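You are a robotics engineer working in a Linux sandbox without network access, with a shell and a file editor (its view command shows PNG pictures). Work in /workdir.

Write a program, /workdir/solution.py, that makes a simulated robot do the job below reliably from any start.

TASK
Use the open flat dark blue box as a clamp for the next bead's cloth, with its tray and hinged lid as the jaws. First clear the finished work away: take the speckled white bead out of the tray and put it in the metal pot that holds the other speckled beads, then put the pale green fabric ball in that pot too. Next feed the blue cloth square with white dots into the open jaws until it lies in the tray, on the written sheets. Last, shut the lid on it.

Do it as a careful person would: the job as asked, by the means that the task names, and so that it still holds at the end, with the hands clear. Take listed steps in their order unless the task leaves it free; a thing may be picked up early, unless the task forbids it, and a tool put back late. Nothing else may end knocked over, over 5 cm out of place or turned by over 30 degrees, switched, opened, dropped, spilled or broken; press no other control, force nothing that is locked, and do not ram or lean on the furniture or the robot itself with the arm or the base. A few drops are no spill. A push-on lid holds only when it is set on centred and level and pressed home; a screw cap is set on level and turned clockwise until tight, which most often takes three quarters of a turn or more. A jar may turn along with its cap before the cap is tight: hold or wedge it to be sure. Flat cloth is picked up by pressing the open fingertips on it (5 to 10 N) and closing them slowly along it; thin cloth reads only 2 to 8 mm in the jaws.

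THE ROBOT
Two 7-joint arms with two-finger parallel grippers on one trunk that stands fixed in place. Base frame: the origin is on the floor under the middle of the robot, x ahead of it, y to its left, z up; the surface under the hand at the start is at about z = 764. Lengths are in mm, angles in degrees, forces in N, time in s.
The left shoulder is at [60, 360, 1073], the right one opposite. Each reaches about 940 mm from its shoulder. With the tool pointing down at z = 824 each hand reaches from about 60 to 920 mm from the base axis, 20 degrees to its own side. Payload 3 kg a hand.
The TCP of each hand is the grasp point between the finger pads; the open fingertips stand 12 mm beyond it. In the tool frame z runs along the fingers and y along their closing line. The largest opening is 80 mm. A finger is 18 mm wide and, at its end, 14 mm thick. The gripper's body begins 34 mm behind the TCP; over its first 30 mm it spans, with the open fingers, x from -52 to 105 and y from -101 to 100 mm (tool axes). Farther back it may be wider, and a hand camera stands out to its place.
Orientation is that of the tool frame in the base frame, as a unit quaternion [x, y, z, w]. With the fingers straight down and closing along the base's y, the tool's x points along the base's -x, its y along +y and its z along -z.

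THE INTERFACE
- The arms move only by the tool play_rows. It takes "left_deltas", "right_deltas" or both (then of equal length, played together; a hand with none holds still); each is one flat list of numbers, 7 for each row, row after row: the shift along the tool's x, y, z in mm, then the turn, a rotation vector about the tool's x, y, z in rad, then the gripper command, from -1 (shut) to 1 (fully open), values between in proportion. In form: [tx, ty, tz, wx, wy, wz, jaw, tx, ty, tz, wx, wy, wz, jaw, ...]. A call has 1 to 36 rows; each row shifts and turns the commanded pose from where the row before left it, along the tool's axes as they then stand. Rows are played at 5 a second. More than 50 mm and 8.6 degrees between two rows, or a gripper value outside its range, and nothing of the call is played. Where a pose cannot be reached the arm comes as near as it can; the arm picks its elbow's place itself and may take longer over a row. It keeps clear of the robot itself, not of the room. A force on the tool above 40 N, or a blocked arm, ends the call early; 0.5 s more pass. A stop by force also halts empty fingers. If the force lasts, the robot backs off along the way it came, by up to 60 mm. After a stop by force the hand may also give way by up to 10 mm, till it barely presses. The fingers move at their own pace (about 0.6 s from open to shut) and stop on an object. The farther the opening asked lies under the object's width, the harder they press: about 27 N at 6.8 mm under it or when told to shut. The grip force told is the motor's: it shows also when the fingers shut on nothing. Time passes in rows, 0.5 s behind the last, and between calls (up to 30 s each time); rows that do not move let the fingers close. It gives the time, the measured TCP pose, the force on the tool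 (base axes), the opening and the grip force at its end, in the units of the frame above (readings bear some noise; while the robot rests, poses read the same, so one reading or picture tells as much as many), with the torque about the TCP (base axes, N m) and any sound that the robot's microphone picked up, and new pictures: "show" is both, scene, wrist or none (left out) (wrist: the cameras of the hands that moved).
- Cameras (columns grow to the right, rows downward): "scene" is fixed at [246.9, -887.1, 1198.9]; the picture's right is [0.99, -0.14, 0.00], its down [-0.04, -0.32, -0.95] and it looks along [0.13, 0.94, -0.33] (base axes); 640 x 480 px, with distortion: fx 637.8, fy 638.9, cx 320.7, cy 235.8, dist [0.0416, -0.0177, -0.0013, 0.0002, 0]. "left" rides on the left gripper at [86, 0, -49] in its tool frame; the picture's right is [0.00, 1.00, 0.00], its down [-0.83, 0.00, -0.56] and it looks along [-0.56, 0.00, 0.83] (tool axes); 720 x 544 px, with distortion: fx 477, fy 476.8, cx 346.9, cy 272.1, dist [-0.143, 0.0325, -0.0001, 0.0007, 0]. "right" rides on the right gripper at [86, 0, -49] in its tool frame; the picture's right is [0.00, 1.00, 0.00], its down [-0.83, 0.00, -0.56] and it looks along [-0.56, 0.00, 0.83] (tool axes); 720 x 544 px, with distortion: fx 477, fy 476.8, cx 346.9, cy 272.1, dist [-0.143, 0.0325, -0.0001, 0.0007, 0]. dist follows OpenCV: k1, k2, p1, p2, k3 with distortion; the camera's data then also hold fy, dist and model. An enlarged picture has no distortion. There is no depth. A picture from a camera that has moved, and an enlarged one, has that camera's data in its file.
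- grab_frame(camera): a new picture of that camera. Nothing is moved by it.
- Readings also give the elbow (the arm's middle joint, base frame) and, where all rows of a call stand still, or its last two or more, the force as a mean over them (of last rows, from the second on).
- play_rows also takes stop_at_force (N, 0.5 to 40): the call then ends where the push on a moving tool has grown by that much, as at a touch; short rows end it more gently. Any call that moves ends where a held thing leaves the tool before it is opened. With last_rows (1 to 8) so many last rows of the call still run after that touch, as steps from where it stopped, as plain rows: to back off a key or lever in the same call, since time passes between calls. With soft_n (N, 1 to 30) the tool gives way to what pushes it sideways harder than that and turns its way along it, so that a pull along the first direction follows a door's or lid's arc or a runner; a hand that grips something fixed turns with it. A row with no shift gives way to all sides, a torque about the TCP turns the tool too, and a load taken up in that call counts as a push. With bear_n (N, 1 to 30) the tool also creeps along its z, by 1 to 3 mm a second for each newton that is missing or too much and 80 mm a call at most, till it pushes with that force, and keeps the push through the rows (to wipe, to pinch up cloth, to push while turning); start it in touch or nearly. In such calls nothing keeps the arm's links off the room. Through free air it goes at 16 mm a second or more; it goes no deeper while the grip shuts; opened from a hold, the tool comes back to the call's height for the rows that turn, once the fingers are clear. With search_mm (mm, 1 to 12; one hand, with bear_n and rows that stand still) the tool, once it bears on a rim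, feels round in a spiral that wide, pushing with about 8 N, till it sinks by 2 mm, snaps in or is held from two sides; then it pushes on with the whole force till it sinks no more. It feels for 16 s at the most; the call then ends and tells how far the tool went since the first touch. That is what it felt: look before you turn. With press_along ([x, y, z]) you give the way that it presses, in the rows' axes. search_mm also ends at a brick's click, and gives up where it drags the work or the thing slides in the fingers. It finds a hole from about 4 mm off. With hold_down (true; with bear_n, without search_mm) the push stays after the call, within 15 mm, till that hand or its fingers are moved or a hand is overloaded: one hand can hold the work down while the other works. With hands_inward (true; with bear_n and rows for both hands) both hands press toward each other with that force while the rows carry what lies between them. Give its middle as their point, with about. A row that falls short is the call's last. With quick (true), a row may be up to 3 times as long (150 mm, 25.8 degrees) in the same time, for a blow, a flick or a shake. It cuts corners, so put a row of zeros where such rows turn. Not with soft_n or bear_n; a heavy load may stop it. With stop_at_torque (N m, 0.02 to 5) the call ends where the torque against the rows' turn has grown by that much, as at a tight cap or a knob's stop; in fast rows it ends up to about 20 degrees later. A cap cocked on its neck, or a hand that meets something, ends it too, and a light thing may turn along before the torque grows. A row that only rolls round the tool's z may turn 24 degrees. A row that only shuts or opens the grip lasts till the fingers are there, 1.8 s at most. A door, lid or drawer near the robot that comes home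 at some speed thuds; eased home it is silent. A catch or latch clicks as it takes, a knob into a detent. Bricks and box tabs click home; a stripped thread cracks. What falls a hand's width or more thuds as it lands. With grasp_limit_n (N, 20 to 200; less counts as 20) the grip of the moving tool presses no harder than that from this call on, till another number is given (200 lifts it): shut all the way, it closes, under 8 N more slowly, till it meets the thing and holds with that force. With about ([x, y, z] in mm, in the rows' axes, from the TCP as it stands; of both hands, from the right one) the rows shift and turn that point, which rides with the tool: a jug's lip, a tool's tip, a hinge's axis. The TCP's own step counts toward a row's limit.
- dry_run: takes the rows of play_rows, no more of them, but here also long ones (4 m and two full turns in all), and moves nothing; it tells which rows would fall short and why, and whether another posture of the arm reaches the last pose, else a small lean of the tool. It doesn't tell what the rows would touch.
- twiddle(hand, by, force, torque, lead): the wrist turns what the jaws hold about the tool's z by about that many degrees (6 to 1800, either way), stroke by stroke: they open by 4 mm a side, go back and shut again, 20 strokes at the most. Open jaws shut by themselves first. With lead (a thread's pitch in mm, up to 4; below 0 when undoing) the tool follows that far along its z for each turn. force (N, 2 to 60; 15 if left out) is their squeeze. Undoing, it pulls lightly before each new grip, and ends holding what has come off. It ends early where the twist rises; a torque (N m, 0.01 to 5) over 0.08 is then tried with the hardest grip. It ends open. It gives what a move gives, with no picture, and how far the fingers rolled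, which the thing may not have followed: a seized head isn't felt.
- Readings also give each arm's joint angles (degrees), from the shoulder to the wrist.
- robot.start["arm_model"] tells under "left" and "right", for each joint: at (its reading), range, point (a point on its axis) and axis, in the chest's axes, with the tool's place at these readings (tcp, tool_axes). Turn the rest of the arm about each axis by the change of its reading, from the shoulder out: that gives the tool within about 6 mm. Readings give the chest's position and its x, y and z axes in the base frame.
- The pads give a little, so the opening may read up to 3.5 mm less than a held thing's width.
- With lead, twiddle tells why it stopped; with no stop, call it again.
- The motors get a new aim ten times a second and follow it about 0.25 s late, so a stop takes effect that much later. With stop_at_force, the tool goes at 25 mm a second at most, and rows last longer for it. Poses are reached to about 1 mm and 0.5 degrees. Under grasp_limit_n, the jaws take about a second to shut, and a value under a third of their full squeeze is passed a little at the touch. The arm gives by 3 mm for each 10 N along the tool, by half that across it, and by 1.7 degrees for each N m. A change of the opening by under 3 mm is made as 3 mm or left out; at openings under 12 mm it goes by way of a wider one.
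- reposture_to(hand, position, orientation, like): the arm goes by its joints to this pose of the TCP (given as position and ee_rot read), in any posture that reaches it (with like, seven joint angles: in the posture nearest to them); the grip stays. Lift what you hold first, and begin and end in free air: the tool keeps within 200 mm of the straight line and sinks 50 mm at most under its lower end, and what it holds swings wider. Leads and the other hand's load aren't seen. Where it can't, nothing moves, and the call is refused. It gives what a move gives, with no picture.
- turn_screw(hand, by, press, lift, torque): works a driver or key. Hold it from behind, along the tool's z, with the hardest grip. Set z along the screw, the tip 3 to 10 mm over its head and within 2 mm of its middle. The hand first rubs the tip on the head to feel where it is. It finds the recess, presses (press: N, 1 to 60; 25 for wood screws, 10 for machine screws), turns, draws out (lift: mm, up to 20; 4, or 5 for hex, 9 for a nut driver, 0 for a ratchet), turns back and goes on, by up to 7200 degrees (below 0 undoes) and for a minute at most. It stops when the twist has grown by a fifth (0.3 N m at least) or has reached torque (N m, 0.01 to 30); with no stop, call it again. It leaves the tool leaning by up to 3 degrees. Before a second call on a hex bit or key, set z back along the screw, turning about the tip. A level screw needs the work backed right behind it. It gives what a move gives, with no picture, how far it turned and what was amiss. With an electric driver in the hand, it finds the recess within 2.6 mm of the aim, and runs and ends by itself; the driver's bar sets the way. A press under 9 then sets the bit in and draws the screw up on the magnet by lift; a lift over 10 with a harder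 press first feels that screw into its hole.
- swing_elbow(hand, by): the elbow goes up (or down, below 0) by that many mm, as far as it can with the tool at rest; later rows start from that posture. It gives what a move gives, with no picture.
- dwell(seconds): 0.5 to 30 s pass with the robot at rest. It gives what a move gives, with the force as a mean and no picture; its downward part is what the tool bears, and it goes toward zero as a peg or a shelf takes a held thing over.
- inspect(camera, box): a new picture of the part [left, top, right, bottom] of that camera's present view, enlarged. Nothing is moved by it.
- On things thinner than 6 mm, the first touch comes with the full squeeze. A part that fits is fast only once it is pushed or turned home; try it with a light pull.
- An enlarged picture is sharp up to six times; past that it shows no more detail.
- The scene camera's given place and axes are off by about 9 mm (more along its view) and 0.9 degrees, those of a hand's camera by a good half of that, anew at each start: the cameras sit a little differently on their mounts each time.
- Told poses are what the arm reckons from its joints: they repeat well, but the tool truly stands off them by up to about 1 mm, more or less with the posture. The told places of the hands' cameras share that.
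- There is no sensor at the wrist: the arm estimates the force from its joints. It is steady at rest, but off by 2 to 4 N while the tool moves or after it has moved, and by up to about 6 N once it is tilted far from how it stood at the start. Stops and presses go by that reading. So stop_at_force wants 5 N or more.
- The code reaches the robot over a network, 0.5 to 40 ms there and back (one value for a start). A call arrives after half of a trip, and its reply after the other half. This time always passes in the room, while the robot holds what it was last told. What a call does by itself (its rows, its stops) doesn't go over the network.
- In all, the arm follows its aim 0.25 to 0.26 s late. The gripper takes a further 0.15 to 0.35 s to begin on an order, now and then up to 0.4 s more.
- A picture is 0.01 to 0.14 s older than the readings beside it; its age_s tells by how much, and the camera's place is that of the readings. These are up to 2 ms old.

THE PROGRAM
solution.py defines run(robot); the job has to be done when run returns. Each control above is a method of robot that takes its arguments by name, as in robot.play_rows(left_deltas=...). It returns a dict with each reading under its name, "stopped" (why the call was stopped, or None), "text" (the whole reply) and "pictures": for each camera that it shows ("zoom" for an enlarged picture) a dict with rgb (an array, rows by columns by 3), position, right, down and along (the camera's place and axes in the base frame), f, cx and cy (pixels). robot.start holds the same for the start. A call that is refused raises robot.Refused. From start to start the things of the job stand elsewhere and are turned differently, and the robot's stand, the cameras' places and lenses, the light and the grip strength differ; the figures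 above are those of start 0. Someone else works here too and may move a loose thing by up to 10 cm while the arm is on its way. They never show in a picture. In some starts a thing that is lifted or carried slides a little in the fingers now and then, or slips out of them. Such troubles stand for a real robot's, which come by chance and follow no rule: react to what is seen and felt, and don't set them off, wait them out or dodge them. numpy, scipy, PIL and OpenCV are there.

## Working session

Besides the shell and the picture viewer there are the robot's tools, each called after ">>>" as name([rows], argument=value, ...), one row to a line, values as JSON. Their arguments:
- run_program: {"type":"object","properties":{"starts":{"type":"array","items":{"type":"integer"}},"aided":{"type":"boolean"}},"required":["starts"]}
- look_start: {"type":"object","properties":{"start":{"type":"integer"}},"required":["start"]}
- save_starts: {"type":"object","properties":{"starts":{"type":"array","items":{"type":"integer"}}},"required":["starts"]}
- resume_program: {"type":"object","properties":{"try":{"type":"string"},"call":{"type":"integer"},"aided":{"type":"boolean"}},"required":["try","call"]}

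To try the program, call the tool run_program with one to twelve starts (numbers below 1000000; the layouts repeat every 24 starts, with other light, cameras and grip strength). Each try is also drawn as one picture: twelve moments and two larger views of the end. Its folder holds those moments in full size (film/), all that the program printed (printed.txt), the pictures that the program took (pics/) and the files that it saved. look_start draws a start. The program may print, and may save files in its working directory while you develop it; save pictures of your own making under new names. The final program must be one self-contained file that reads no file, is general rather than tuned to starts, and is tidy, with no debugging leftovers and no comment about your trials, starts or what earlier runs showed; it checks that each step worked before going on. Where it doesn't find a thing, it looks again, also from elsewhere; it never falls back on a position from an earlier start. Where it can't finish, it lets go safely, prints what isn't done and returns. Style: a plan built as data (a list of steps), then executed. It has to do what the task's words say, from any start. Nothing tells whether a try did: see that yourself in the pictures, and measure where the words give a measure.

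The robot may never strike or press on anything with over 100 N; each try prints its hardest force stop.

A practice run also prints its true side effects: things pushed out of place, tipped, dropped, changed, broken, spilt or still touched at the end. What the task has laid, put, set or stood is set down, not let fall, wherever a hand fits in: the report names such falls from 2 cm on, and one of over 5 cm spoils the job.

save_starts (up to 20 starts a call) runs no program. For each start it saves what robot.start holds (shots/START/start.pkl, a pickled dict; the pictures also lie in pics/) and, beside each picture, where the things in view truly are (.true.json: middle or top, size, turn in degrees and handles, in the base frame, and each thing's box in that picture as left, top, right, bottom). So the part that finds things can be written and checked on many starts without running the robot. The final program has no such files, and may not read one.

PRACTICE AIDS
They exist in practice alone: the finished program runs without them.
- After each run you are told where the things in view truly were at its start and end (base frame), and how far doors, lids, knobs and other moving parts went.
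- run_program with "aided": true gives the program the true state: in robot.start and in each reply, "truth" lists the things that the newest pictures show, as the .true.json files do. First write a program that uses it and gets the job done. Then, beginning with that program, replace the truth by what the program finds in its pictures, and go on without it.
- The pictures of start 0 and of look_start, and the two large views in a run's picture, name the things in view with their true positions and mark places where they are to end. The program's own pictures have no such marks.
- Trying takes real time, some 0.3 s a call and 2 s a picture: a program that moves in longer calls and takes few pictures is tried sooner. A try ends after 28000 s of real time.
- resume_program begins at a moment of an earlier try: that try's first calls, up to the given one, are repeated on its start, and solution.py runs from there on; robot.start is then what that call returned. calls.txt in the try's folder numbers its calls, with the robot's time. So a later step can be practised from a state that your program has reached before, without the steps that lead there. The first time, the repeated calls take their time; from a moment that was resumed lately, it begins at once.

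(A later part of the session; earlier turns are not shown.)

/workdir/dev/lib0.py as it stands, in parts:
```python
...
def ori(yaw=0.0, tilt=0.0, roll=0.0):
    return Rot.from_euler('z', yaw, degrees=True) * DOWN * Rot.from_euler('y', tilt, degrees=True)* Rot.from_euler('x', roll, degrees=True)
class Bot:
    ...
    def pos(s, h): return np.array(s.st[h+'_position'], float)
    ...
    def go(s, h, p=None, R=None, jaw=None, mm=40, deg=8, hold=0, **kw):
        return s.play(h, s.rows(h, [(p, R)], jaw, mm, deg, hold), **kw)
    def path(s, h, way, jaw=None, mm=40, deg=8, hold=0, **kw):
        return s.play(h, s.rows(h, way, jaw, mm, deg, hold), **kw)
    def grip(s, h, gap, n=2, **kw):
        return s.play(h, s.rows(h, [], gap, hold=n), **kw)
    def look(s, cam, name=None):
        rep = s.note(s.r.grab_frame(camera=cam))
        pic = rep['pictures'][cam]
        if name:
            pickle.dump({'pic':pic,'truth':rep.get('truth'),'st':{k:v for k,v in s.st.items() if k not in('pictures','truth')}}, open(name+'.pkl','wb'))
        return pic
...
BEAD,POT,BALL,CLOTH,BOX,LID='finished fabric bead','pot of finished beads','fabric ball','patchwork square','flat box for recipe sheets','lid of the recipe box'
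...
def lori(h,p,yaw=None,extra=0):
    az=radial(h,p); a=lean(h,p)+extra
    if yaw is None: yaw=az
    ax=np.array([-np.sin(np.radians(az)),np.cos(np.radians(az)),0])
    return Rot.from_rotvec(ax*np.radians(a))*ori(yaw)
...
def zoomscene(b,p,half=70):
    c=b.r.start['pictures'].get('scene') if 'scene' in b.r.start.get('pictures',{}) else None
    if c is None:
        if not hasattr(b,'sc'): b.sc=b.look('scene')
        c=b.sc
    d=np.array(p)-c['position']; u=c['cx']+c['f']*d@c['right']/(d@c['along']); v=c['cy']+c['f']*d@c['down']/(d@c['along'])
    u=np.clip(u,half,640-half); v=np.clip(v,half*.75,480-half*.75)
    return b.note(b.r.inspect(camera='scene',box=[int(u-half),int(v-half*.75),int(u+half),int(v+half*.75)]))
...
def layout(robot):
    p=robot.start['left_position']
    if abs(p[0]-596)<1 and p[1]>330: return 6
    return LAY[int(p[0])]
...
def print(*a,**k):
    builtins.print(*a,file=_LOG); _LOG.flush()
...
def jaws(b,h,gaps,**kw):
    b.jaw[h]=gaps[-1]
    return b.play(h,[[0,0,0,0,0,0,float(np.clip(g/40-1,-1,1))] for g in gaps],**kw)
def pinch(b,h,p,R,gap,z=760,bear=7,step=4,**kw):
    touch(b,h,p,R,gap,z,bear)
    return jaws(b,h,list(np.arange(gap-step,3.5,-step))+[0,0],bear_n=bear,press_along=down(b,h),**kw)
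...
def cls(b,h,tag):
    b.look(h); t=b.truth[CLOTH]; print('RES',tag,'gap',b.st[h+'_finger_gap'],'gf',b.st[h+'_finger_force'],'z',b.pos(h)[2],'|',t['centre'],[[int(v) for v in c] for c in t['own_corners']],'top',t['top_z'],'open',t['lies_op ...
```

View /workdir/v/a.png

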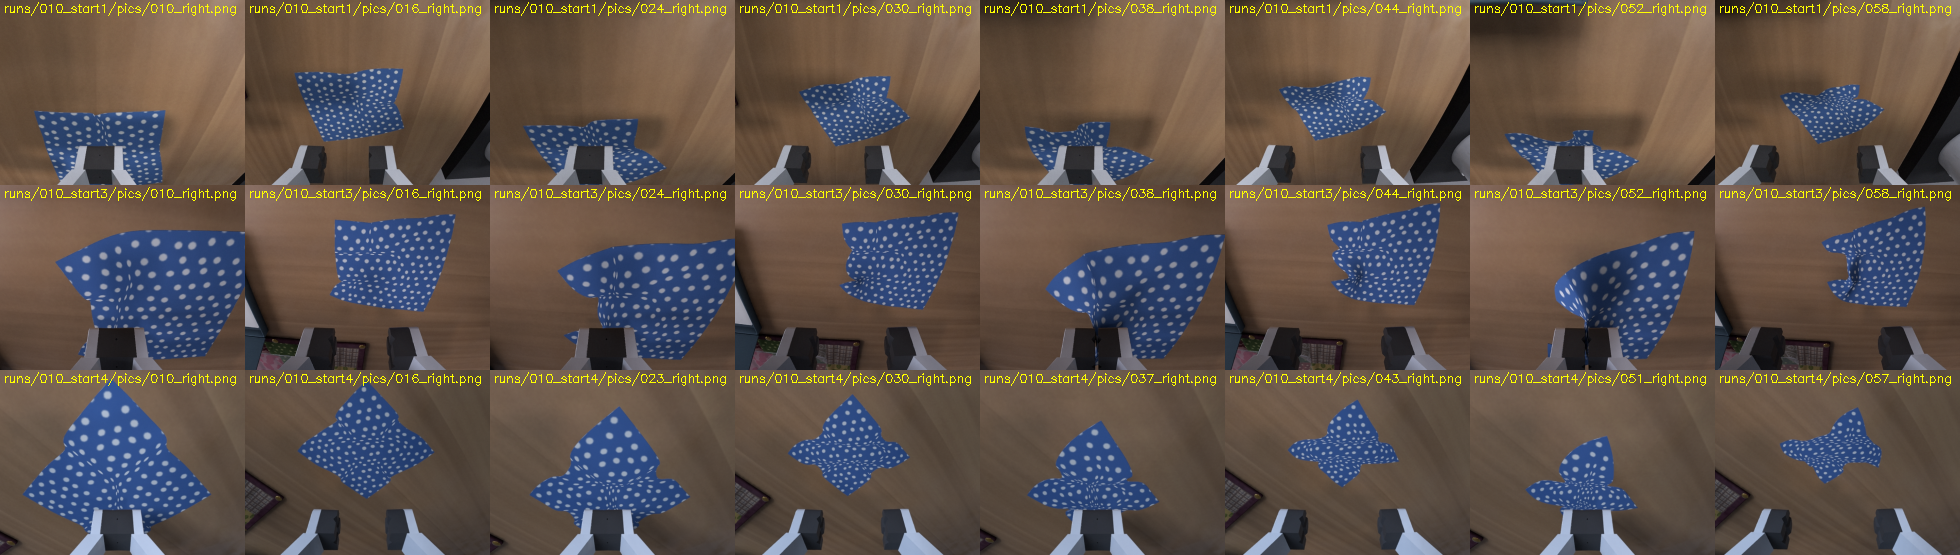

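```bash
cd /workdir && ls && ls dev runs shots && cat dev/lib0.py && cat dev/e8.py
```

```text
dev
mont.py
pics
pp.sh
runs
shots
solution.py
start0
summ.py
v
dev:
e1.py
e2.py
e3.py
e4.py
e5.py
e6.py
e7.py
e8.py
kin.py
lib0.py
t.py

runs:
002_start0
003_start0
004_start0
005_start0
006_start0
007_start1
007_start3
007_start4
007_start8
008_start1
009_start1
010_start1
010_start3
010_start4

shots:
0
1
10
11
2
3
4
5
6
7
8
9
import numpy as np, pickle, time
from scipy.spatial.transform import Rotation as Rot, Slerp
np.set_printoptions(precision=1, suppress=True)
DOWN = Rot.from_quat([0, 1, 0, 0])
def ori(yaw=0.0, tilt=0.0, roll=0.0):
    return Rot.from_euler('z', yaw, degrees=True) * DOWN * Rot.from_euler('y', tilt, degrees=True)* Rot.from_euler('x', roll, degrees=True)
class Bot:
    def __init__(s, robot):
        s.r = robot; s.st = dict(robot.start); s.truth = {}; s.note(robot.start)
        s.jaw = {h: s.st[h+'_finger_gap'] if s.st[h+'_finger_force']<5 else 0 for h in ('left','right')}
        s.n=0
    def note(s, rep):
        s.st.update({k: v for k, v in rep.items() if v is not None or k=='stopped'})
        tr = rep.get('truth')
        if tr:
            if isinstance(tr, dict): tr = tr.get('things', [])
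            for t in tr: s.truth[t['name']] = t
        return rep
    def pos(s, h): return np.array(s.st[h+'_position'], float)
    def rot(s, h): return Rot.from_quat(s.st[h+'_ee_rot'])
    def rows(s, h, way, jaw=None, mm=40, deg=8, hold=0):
        p, R = s.pos(h), s.rot(h)
        if jaw is not None: s.jaw[h] = jaw
        j = float(np.clip(s.jaw[h]/40-1, -1, 1))
        out = []
        for q, Q in way:
            q = p if q is None else np.array(q, float); Q = R if Q is None else Q
            rv = (R.inv()*Q).as_rotvec()
            n = max(1, int(np.ceil(max(np.linalg.norm(q-p)/mm, np.degrees(np.linalg.norm(rv))/deg))))
            for i in range(n):
                Ri = R*Rot.from_rotvec(rv*i/n)
                out.append([*Ri.inv().apply((q-p)/n), *(rv/n), j])
            p, R = q, Q
        out += [[0,0,0,0,0,0,j]]*hold
        return out
    def play(s, h, rows, **kw):
        for i in range(0, len(rows), 36):
            rep = s.note(s.r.play_rows(**{h+'_deltas': [float(x) for r in rows[i:i+36] for x in r]}, **kw))
            if rep['stopped']: break
        print(f"[{h}] t={rep['t']} p={s.pos(h)} F={rep[h+'_wrist_force']} T={rep[h+'_ft_torque']} gap={rep[h+'_finger_gap']} gf={rep[h+'_finger_force']} q={rep[h+'_joint angles']} stop={rep['stopped']}")
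        return rep
    def go(s, h, p=None, R=None, jaw=None, mm=40, deg=8, hold=0, **kw):
        return s.play(h, s.rows(h, [(p, R)], jaw, mm, deg, hold), **kw)
    def path(s, h, way, jaw=None, mm=40, deg=8, hold=0, **kw):
        return s.play(h, s.rows(h, way, jaw, mm, deg, hold), **kw)
    def grip(s, h, gap, n=2, **kw):
        return s.play(h, s.rows(h, [], gap, hold=n), **kw)
    def look(s, cam, name=None):
        rep = s.note(s.r.grab_frame(camera=cam))
        pic = rep['pictures'][cam]
        if name:
            pickle.dump({'pic':pic,'truth':rep.get('truth'),'st':{k:v for k,v in s.st.items() if k not in('pictures','truth')}}, open(name+'.pkl','wb'))
        return pic
    def T(s, name): return np.array(s.truth[name]['centre'], float)
BEAD,POT,BALL,CLOTH,BOX,LID='finished fabric bead','pot of finished beads','fabric ball','patchwork square','flat box for recipe sheets','lid of the recipe box'
SH={'left':np.array([60.,360,1073]),'right':np.array([60.,-360,1073])}
def radial(h,p): return np.degrees(np.arctan2(p[1]-SH[h][1],p[0]-SH[h][0]))
def lean(h,p,lo=238,hi=690):
    r=np.hypot(*(np.array(p[:2])-SH[h][:2]))
    for a in sorted(np.arange(-30,36,1.0),key=abs):
        t=np.radians(a)
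        d=np.hypot(r+207*np.sin(t)-88*np.cos(t), p[2]+207*np.cos(t)+88*np.sin(t)-1073)
        if lo<=d<=hi: return a
    return None
def lori(h,p,yaw=None,extra=0):
    az=radial(h,p); a=lean(h,p)+extra
    if yaw is None: yaw=az
    ax=np.array([-np.sin(np.radians(az)),np.cos(np.radians(az)),0])
    return Rot.from_rotvec(ax*np.radians(a))*ori(yaw)
def cl(b):
    t=b.truth[CLOTH]; print('   CLOTH',t['centre'],t['own_corners'],'top',t['top_z'],'open',t['lies_open'])
def zoomscene(b,p,half=70):
    c=b.r.start['pictures'].get('scene') if 'scene' in b.r.start.get('pictures',{}) else None
    if c is None:
        if not hasattr(b,'sc'): b.sc=b.look('scene')
        c=b.sc
    d=np.array(p)-c['position']; u=c['cx']+c['f']*d@c['right']/(d@c['along']); v=c['cy']+c['f']*d@c['down']/(d@c['along'])
    u=np.clip(u,half,640-half); v=np.clip(v,half*.75,480-half*.75)
    return b.note(b.r.inspect(camera='scene',box=[int(u-half),int(v-half*.75),int(u+half),int(v+half*.75)]))
def nudge(b,h,d,n=1,hold=0,**kw):
    j=float(np.clip(b.jaw[h]/40-1,-1,1)); v=b.rot(h).inv().apply(np.array(d,float)/n)
    return b.play(h,[[*v,0,0,0,j]]*n+[[0,0,0,0,0,0,j]]*hold,**kw)
LAY={387:0,459:1,434:2,596:3,502:4,431:5,396:7,479:8,378:9,528:10,538:11}
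def layout(robot):
    p=robot.start['left_position']
    if abs(p[0]-596)<1 and p[1]>330: return 6
    return LAY[int(p[0])]
import builtins
_LOG=open('log.txt','w')
def print(*a,**k):
    builtins.print(*a,file=_LOG); _LOG.flush()
def down(b,h): return [float(x) for x in b.rot(h).inv().apply([0,0,-1])]
def touch(b,h,p,R,gap,z=760,bear=7,n=4):
    b.go(h,[p[0],p[1],z+20],R,jaw=gap)
    b.go(h,[p[0],p[1],z+6],R,mm=2,stop_at_force=5)
    return b.grip(h,gap,n=n,bear_n=bear,press_along=down(b,h))
def jaws(b,h,gaps,**kw):
    b.jaw[h]=gaps[-1]
    return b.play(h,[[0,0,0,0,0,0,float(np.clip(g/40-1,-1,1))] for g in gaps],**kw)
def pinch(b,h,p,R,gap,z=760,bear=7,step=4,**kw):
    touch(b,h,p,R,gap,z,bear)
    return jaws(b,h,list(np.arange(gap-step,3.5,-step))+[0,0],bear_n=bear,press_along=down(b,h),**kw)
def spread(b,h,gap,bear=6,step=5):
    g0=b.st[h+'_finger_gap']
    return jaws(b,h,list(np.arange(g0+step,gap-3,step))+[gap,gap],bear_n=bear,press_along=down(b,h))
def cls(b,h,tag):
    b.look(h); t=b.truth[CLOTH]; print('RES',tag,'gap',b.st[h+'_finger_gap'],'gf',b.st[h+'_finger_force'],'z',b.pos(h)[2],'|',t['centre'],[[int(v) for v in c] for c in t['own_corners']],'top',t['top_z'],'open',t['lies_open'])
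def run(robot):
    b = Bot(robot); c=b.T(CLOTH); k=layout(robot)
    b.go('left',[350,600,1100],ori())
    h='right'
    yaw,off={1:(94,[0,-38]),3:(4,[0,-30]),4:(49,[0,0])}[k]
    R=ori(yaw)
    b.go(h,[c[0],c[1],1000],R)
    for gap in (20,28,36,44):
        c=b.T(CLOTH); p=c[:2]+off
        pinch(b,h,p,R,gap,grasp_limit_n=200)
        q=b.pos(h)
        b.go(h,q+[0,0,20],mm=5); cls(b,h,f'lift{gap}')
        b.go(h,q+[0,0,-5],mm=3,stop_at_force=5)
        b.grip(h,0,n=3,bear_n=6)
        spread(b,h,gap+8)
        b.go(h,q+[0,0,80],mm=20); cls(b,h,f'back{gap}')
```

View /workdir/start0/pics/000_scene.png

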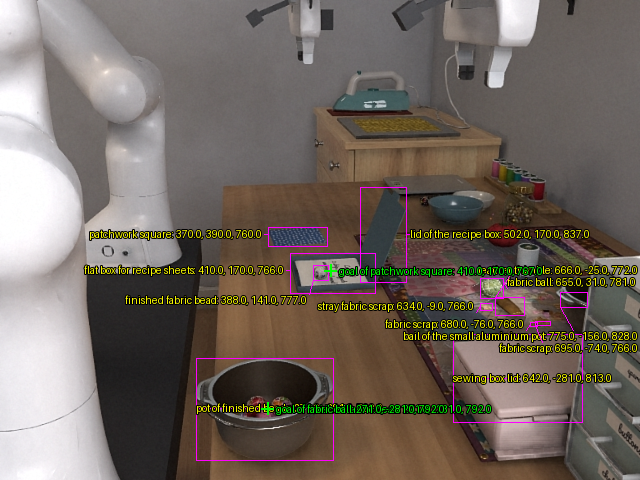

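```bash
cd /workdir && cat mont.py pp.sh && grep RES runs/010_start3/log.txt && ls runs/010_start3/pics | head -40 && python3 -c "import json;d=json.load(open('shots/3/pics/000_scene.true.json'));print(type(d)); [print(t) for t in (d if isinstance(d,list) else d.get('things')) if t['name'] in ('patchwork square','flat box for recipe sheets','lid of the recipe box') or 'sheet' in t['name']]"
```

```text
import sys,cv2,numpy as np
out=sys.argv[1]; cols=int(sys.argv[2]); sc=float(sys.argv[3]); fs=sys.argv[4:]
ims=[]
for f in fs:
    im=cv2.imread(f); im=cv2.resize(im,None,fx=sc,fy=sc,interpolation=cv2.INTER_AREA)
    cv2.putText(im,f[-34:],(3,12),0,0.4,(0,255,255),1); ims.append(im)
H=max(i.shape[0] for i in ims);W=max(i.shape[1] for i in ims)
rows=(len(ims)+cols-1)//cols
M=np.zeros((rows*H,cols*W,3),np.uint8)
for k,i in enumerate(ims):
    r,c=divmod(k,cols); M[r*H:r*H+i.shape[0],c*W:c*W+i.shape[1]]=i
cv2.imwrite(out,M)
#!/bin/bash
R=${1:-$(ls -d runs/* | sort | tail -1)}; echo $R
grep -vE '^(left_|right_|chest|t:|left joints|right joints)' $R/log.txt | sed -e 's/ q=\[[^]]*\]//' -e 's/; the commanded pose.*//' | cut -c1-${W:-230}
RES lift20 gap 0.0 gf 3.2 z 789.6 | [372.0, 284.0, 760.0] [[312, 331, 760], [336, 227, 760], [420, 232, 760], [422, 340, 760]] top 760.0 open 0.96
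RES back20 gap 27.6 gf 0.0 z 849.3 | [373.0, 286.0, 760.0] [[318, 333, 760], [330, 237, 760], [408, 230, 760], [427, 336, 760]] top 760.0 open 0.86
RES lift28 gap 0.0 gf 30.9 z 788.4 | [374.0, 277.0, 760.0] [[319, 322, 760], [344, 229, 760], [398, 227, 760], [428, 323, 760]] top 761.0 open 0.77
RES back28 gap 36.0 gf 0.0 z 849.5 | [374.0, 294.0, 760.0] [[319, 339, 760], [337, 246, 760], [399, 245, 760], [428, 342, 760]] top 763.0 open 0.81
RES lift36 gap 1.6 gf 20.7 z 788.7 | [375.0, 281.0, 766.0] [[319, 320, 760], [357, 234, 760], [391, 244, 784], [428, 324, 760]] top 786.0 open 0.7
RES back36 gap 43.7 gf 0.2 z 849.7 | [372.0, 300.0, 760.0] [[314, 337, 760], [340, 251, 760], [395, 256, 760], [422, 350, 760]] top 764.0 open 0.76
RES lift44 gap 1.6 gf 40.4 z 789.6 | [373.0, 282.0, 769.0] [[317, 316, 760], [363, 252, 760], [385, 247, 774], [425, 323, 761]] top 785.0 open 0.61
RES back44 gap 51.5 gf 0.2 z 849.2 | [373.0, 308.0, 761.0] [[315, 340, 760], [351, 260, 760], [392, 267, 760], [421, 358, 760]] top 767.0 open 0.69
000_left.json
000_left.png
000_right.json
000_right.png
000_scene.json
000_scene.png
010_right.json
010_right.png
016_right.json
016_right.png
024_right.json
024_right.png
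030_right.json
030_right.png
038_right.json
038_right.png
044_right.json
044_right.png
052_right.json
052_right.png
058_right.json
058_right.png
<class 'dict'>
{'name': 'patchwork square', 'centre': [370.0, 290.0, 760.0], 'corners': [[429.0, 239.0, 760.0], [421.0, 349.0, 760.0], [311.0, 341.0, 760.0], [319.0, 231.0, 760.0]], 'top_z': 760.0, 'own_corners': [[311.0, 341.0, 760.0], [319.0, 231.0, 760.0], [429.0, 239.0, 760.0], [421.0, 349.0, 760.0]], 'lies_open': 1.0, 'box': [246, 405, 366, 480]}
{'name': 'flat box for recipe sheets', 'centre': [410.0, 70.0, 766.0], 'size': [148.0, 135.0, 12.0], 'yaw': -90.0, 'tilt': 0, 'foot_top_z': [760.0, 772.0], 'box': [249, 307, 362, 369]}
{'name': 'lid of the recipe box', 'centre': [502.0, 70.0, 837.0], 'handles': [[526.0, 70.0, 904.0]], 'moves': 'turns', 'axis': [0.0, 1.0, 0.0], 'pivot': [478.0, 70.0, 772.0], 'now': 110.0, 'shut_open': [0.0, 110.0], 'box': [208, 225, 275, 352]}
```

```bash
cd /workdir && python3 mont.py v/a.png 3 0.6 runs/010_start3/pics/0{10,16,24,30,38,44}_right.png
```

```text
(no output)
```

View /workdir/v/a.png

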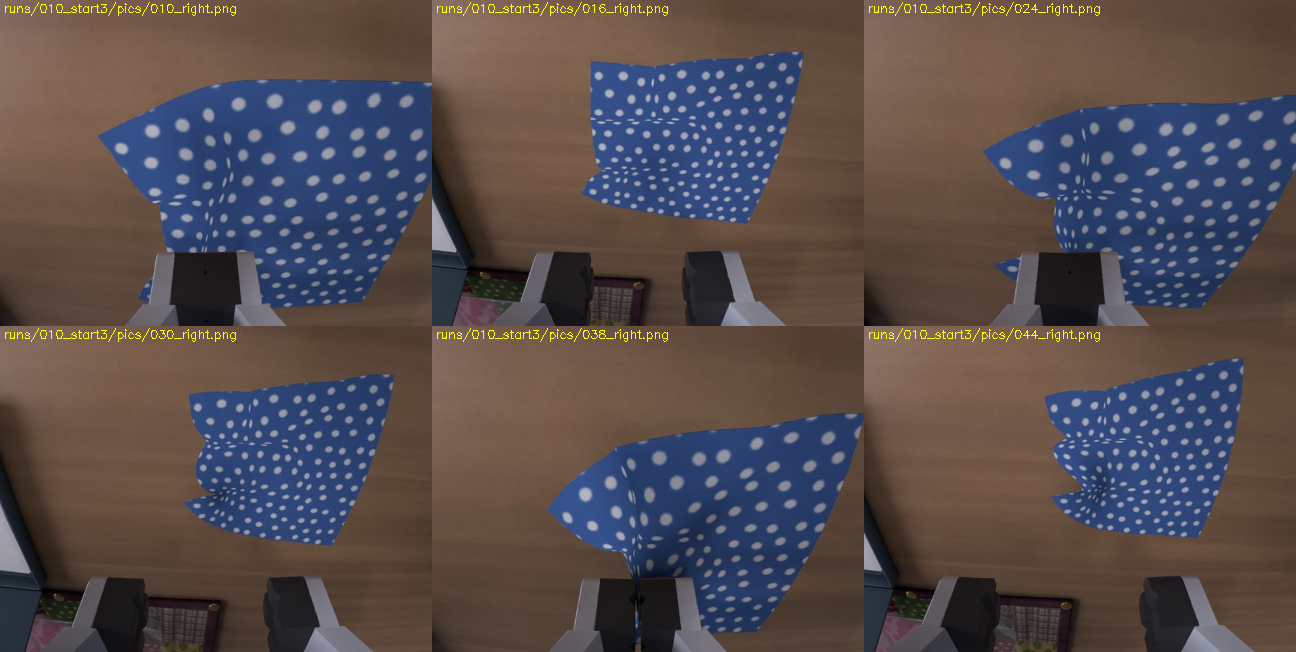

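```bash
cd /workdir && cat dev/e2.py dev/e3.py | head -90; cat dev/kin.py; ls runs/003_start0; python3 - <<'E'
import json
for k in range(12):
    d=json.load(open(f'shots/{k}/pics/000_scene.true.json'))
    T=d.get('things')
    import pickle
    s=pickle.load(open(f'shots/{k}/start.pkl','rb'))
    g={t['name']:t for t in T}
    print(k,s['left_position'],s['right_position'],[g[n]['centre'] for n in ('patchwork square','flat box for recipe sheets','pot of finished beads') if n in g], g['flat box for recipe sheets']['yaw'], s['pictures']['scene']['position'])
E
```

```text
def run(robot):
    b = Bot(robot)
    bead, pot, ball, box = b.T(BEAD), b.T(POT), b.T(BALL), b.T(BOX)
    h='right'
    def W(x,y,z,yaw=None): return ([x,y,z], lori(h,[x,y,z],yaw))
    b.go('left',[380,460,1050],ori())
    b.path(h, [W(bead[0]-60, bead[1]-30, 1000,30), W(bead[0], bead[1], 850,30)], jaw=50)
    b.look(h,'bead2')
    b.go(h, [bead[0], bead[1], 781], ori(30), mm=15, stop_at_force=8)
    b.look(h,'bead3')
    rep=b.grip(h,0,n=2,grasp_limit_n=20); print(rep['text'])
    b.go(h, [bead[0], bead[1], 900], None, mm=25)
    b.look(h,'bead4')
    R=lori(h,[pot[0],pot[1],860])
    b.go(h, [pot[0], pot[1], 900], R)
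    b.look(h,'bead5')
    b.go(h, [pot[0], pot[1], 840])
    rep=b.go(h, [pot[0], pot[1], 780], mm=5, stop_at_force=5); print(rep['text'])
    b.look(h,'bead6'); b.look('scene')
    b.grip(h,34)
    b.go(h, [pot[0], pot[1], 900])
    b.look(h,'bead7')
    b.path(h, [([pot[0]+50, pot[1], 980], R),([ball[0]-100, ball[1]-60, 980], ori(30))])
    b.go(h, [ball[0], ball[1], 900], ori(90), jaw=60)
    b.go(h, [ball[0], ball[1], 830], ori(90))
    b.go(h, [ball[0], ball[1], 787], ori(90), mm=15, stop_at_force=8)
    b.look(h,'ball4');b.look('scene')
    rep=b.grip(h,0,n=2,grasp_limit_n=20); print(rep['text'])
    b.go(h, [ball[0], ball[1], 960], ori(90), mm=25)
    b.go(h, [pot[0], pot[1], 960], R)
    b.go(h, [pot[0], pot[1], 850])
    rep=b.go(h, [pot[0], pot[1], 780], mm=5, stop_at_force=5); print(rep['text'])
    b.look(h,'ball6');b.look('scene')
    b.grip(h,44)
    b.go(h, [pot[0], pot[1], 900])
    b.look(h,'ball7')
    b.go(h, [450,-250, 1050], ori())
def run(robot):
    b = Bot(robot); h='left'
    R=ori(4,20)
    b.go(h,[370,380,950],R,jaw=30)
    b.look(h); cl(b)
    c=b.T(CLOTH); box=np.array([410,170,766.])
    b.go(h,[c[0],c[1],790],R)
    b.go(h,[c[0],c[1],765],R,mm=3,stop_at_force=5)
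    dn=[float(x) for x in R.inv().apply([0,0,-1])]
    rep=b.grip(h,30,n=4,bear_n=7,press_along=dn); 
    rows=[[0,0,0,0,0,0,g/40-1] for g in (26,22,18,14,10,6,0,0,0)]
    rep=b.play(h,rows,bear_n=7,press_along=dn); b.jaw[h]=0; print(rep['text'])
    b.look(h); cl(b); zoomscene(b,[390,300,780])
    p=b.pos(h)
    b.go(h,p+[0,0,30],mm=8)
    b.look(h); cl(b); zoomscene(b,[390,300,780])
    b.go(h,p+[0,0,70],mm=8)
    b.look(h); cl(b); zoomscene(b,[390,300,780])
    b.go(h,[box[0],box[1],p[2]+70],ori(0,10),mm=15)
    b.look(h); cl(b); zoomscene(b,[410,170,780])
    b.go(h,[box[0],box[1],p[2]+10],mm=8)
    b.go(h,[box[0],box[1],p[2]-3],mm=3,stop_at_force=5)
    b.look(h); cl(b); zoomscene(b,[410,170,780])
    rows=[[0,0,0,0,0,0,g/40-1] for g in (6,12,18,24,30,34,34)]
    rep=b.play(h,rows); b.jaw[h]=34
    b.go(h,[box[0],box[1],800],mm=8)
    b.go(h,[box[0]-20,box[1],900])
    b.look(h); cl(b); zoomscene(b,[410,170,780])
import pickle,numpy as np
from scipy.spatial.transform import Rotation as Rot
np.set_printoptions(precision=2, suppress=True, linewidth=160)
M=pickle.load(open('/workdir/shots/0/start.pkl','rb'))['arm_model']
def fk(h,q):
    m=M[h]; R=np.eye(3); t=np.zeros(3); A=[];P=[]
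    for i in range(7):
        a=np.array(m['axis'][i]); a/=np.linalg.norm(a); p=np.array(m['point'][i])
        A.append(R@a); P.append(R@p+t+[0,0,1073])
        Ri=Rot.from_rotvec(a*np.radians(q[i]-m['at'][i])).as_matrix()
        t=t+R@(p-Ri@p); R=R@Ri
    tcp=R@np.array(m['tcp'])+t+[0,0,1073]; Rt=R@np.array(m['tool_axes']).T
    J=np.array([np.r_[np.cross(a,tcp-p)/1000,a*0.3] for a,p in zip(A,P)]).T
    return tcp,Rt,J,P
def smin(h,q): return np.linalg.svd(fk(h,q)[2],compute_uv=False)[-1]
def ik(h,p,R,q0,n=200,pull=0.05):
    q=np.array(q0,float); rg=np.array(M[h]['range'])
    for i in range(n):
        t,Rt,J,_=fk(h,q)
        e=np.r_[(np.array(p)-t)/1000,0.3*Rot.from_matrix(R.as_matrix()@Rt.T).as_rotvec()]
        Jp=J.T@np.linalg.inv(J@J.T+1e-5*np.eye(6))
        dq=np.degrees(Jp@e)
        if i<n-30: dq+=pull*(np.eye(7)-Jp@J)@((np.array(q0)-q)*[0,0,1,0,1,0,0])
        q=np.clip(q+dq*min(1,8/max(1e-9,abs(dq).max())),rg[:,0],rg[:,1])
    return q,np.linalg.norm(e)*1000
if __name__=='__main__':
    for h,q in [('left',[-2.7,12,1,168.5,13.9,-0.8,-11.8]),('left',[23.5,17,3.5,154.5,-5.3,8.1,32.1]),('right',[13.4,.2,7,168.3,0,38.6,-.8]),('right',[42,36.7,14,114.6,-17,30.7,38]),('left',[2.1,-42.5,-1.8,148.1,-1.3,74.4,1.1])]:
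        print(fk(h,q)[0],smin(h,q))
    exec(open('/workdir/dev/lib0.py').read())
    np.set_printoptions(precision=0)
    for x in (280,320,370,410,470):
      for a in (-20,0,10,20,30):
        q,e=ik('left',[x,360,773],ori(0,a),[0,0,0,150,0,30,0])
        print(x,a,q,round(e,1),round(smin('left',q),3))
    print('swung')
    for x in (280,320,370,410):
      for s in (-30,-45,-60):
        q,e=ik('left',[x,360,773],ori(0,0),[s,40,-s,160,s,30,0],pull=0)
        print(x,s,q,round(e,1),round(smin('left',q),3),fk('left',q)[3][3])
ball4.pkl
ball6.pkl
ball7.pkl
bead2.pkl
bead3.pkl
bead4.pkl
bead5.pkl
bead6.pkl
bead7.pkl
calls.txt
film
film.png
pics
printed.txt
solution.py
0 [387.5, 360.9, 1130.9] [549.2, -118.1, 1134.6] [[370.0, 390.0, 760.0], [410.0, 170.0, 766.0], [271.0, -281.0, 790.0]] -90.0 [ 246.9 -887.1 1198.9]
1 [459.4, 258.0, 1139.5] [491.2, -148.9, 1048.6] [[370.0, 290.0, 760.0], [410.0, 70.0, 766.0], [333.0, -426.0, 790.0]] -90.0 [ 402.4 -953.6 1307.2]
2 [434.2, 313.1, 1118.5] [665.4, -111.4, 1131.1] [[370.0, 340.0, 760.0], [410.0, 120.0, 766.0], [385.0, -292.0, 790.0]] -90.0 [ 428.2  815.8 1121.9]
3 [596.2, 289.1, 1055.0] [632.9, -185.6, 1105.0] [[370.0, 290.0, 760.0], [410.0, 70.0, 766.0], [330.0, -231.0, 790.0]] -90.0 [ 272.   799.5 1119.8]
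4 [502.7, 263.0, 1068.2] [656.4, -215.4, 1057.3] [[370.0, 290.0, 760.0], [410.0, 70.0, 766.0], [306.0, -409.0, 790.0]] -90.0 [ 194.1 -927.4 1271.5]
5 [431.4, 349.5, 1090.5] [511.0, -127.7, 1122.7] [[370.0, 340.0, 760.0], [410.0, 120.0, 766.0], [374.0, -109.0, 790.0]] -90.0 [ 132.1 -667.5 1151.7]
6 [596.0, 351.6, 1049.4] [672.3, -102.5, 1133.1] [[370.0, 340.0, 760.0], [410.0, 120.0, 766.0], [344.0, -88.0, 790.0]] -90.0 [ 359.1  877.5 1207.7]
7 [396.4, 345.6, 1089.9] [600.5, -89.3, 1121.8] [[370.0, 340.0, 760.0], [410.0, 120.0, 766.0], [390.0, -101.0, 790.0]] -90.0 [ 250.  -657.4 1241.3]
8 [479.5, 289.6, 1086.3] [653.0, -234.1, 1136.3] [[370.0, 290.0, 760.0], [410.0, 70.0, 766.0], [335.0, -367.0, 790.0]] -90.0 [ 301.3 -938.6 1187.5]
9 [378.8, 372.5, 1071.5] [633.5, -45.2, 1142.8] [[370.0, 390.0, 760.0], [410.0, 170.0, 766.0], [386.0, -252.0, 790.0]] -90.0 [  322.4 -1165.7  1256.8]
10 [528.3, 271.1, 1071.3] [646.1, -190.2, 1050.2] [[370.0, 340.0, 760.0], [410.0, 120.0, 766.0], [377.0, -335.0, 790.0]] -90.0 [ 265.   773.8 1274.2]
11 [538.9, 420.0, 1101.5] [606.3, -132.0, 1111.3] [[370.0, 340.0, 760.0], [410.0, 120.0, 766.0], [361.0, -165.0, 790.0]] -90.0 [ 109.2 -702.6 1182.7]
```

```bash
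cd /workdir && cat > dev/e9.py <<'E'
def bead_away(b):
    h='right'; bead,pot=b.T(BEAD),b.T(POT)
    b.path(h,[([bead[0]-30,bead[1]-20,1000],ori(30)),([bead[0],bead[1],830],ori(30))],jaw=50)
    b.go(h,[bead[0],bead[1],781],mm=15)
    b.grip(h,0,n=2,grasp_limit_n=20)
    R=lori(h,[pot[0],pot[1],860])
    b.path(h,[([bead[0],bead[1],900],None),([pot[0],pot[1],900],R),([pot[0],pot[1],830],R)])
    b.go(h,[pot[0],pot[1],780],mm=5,stop_at_force=5)
    b.grip(h,34); b.go(h,[pot[0],pot[1],950])
def lidnow(b,tag):
    b.look('scene'); print('RES lid',tag,b.truth[LID]['now'],'box',b.truth[BOX]['centre'],b.truth[BOX]['yaw'],'F',b.st['right_wrist_force'])
def run(robot):
    b = Bot(robot); c=b.T(CLOTH); k=layout(robot); box=b.T(BOX); Y=box[1]
    b.go('left',[350,600,1100],ori())
    h='right'
    bead_away(b)
    g,d={1:(50,25),3:(60,38),4:(80,50),8:(40,18)}[k]
    R=ori(4)
    b.path(h,[([380,Y,980],R),([c[0],c[1]-55,900],R)],jaw=g)
    p=c[:2]+Rot.from_euler('z',4,degrees=True).apply([0,-55+d-g/2,0])[:2]
    pinch(b,h,p,R,g,grasp_limit_n=200)
    q=b.pos(h)
    b.go(h,[q[0],q[1],793],mm=5); cls(b,h,f'lift'); zoomscene(b,[390,Y+120,780],90)
    if b.st[h+'_finger_gap']>0.8:
        b.path(h,[([box[0],Y+120,793],ori(0)),([box[0],Y+40,793],None)],mm=12); cls(b,h,'half'); zoomscene(b,[390,Y+60,780],90)
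        b.path(h,[([box[0],Y-10,785],None),([box[0],Y-55+d/2,782],None)],mm=10); cls(b,h,'in'); zoomscene(b,[390,Y+60,780],90)
        jaws(b,h,[6,12,14]); b.go(h,b.pos(h)+[0,0,30],mm=6)
        b.go(h,[box[0]-10,Y,900],jaw=70); cls(b,h,'left')
    b.path(h,[([box[0],Y,960],ori(0)),([550,Y,960],None),([550,Y,885],None)],jaw=0)
    b.look(h); zoomscene(b,[500,Y,860],90)
    b.go(h,[500,Y,893],mm=5,stop_at_force=15); lidnow(b,500)
    b.go(h,[470,Y,895],mm=5,stop_at_force=15); lidnow(b,470)
    b.go(h,[440,Y,893],mm=5,stop_at_force=15); lidnow(b,440)
    b.go(h,[440,Y,950]); lidnow(b,'up')
E
cat dev/lib0.py dev/e9.py > solution.py
```

```text
(no output)
```

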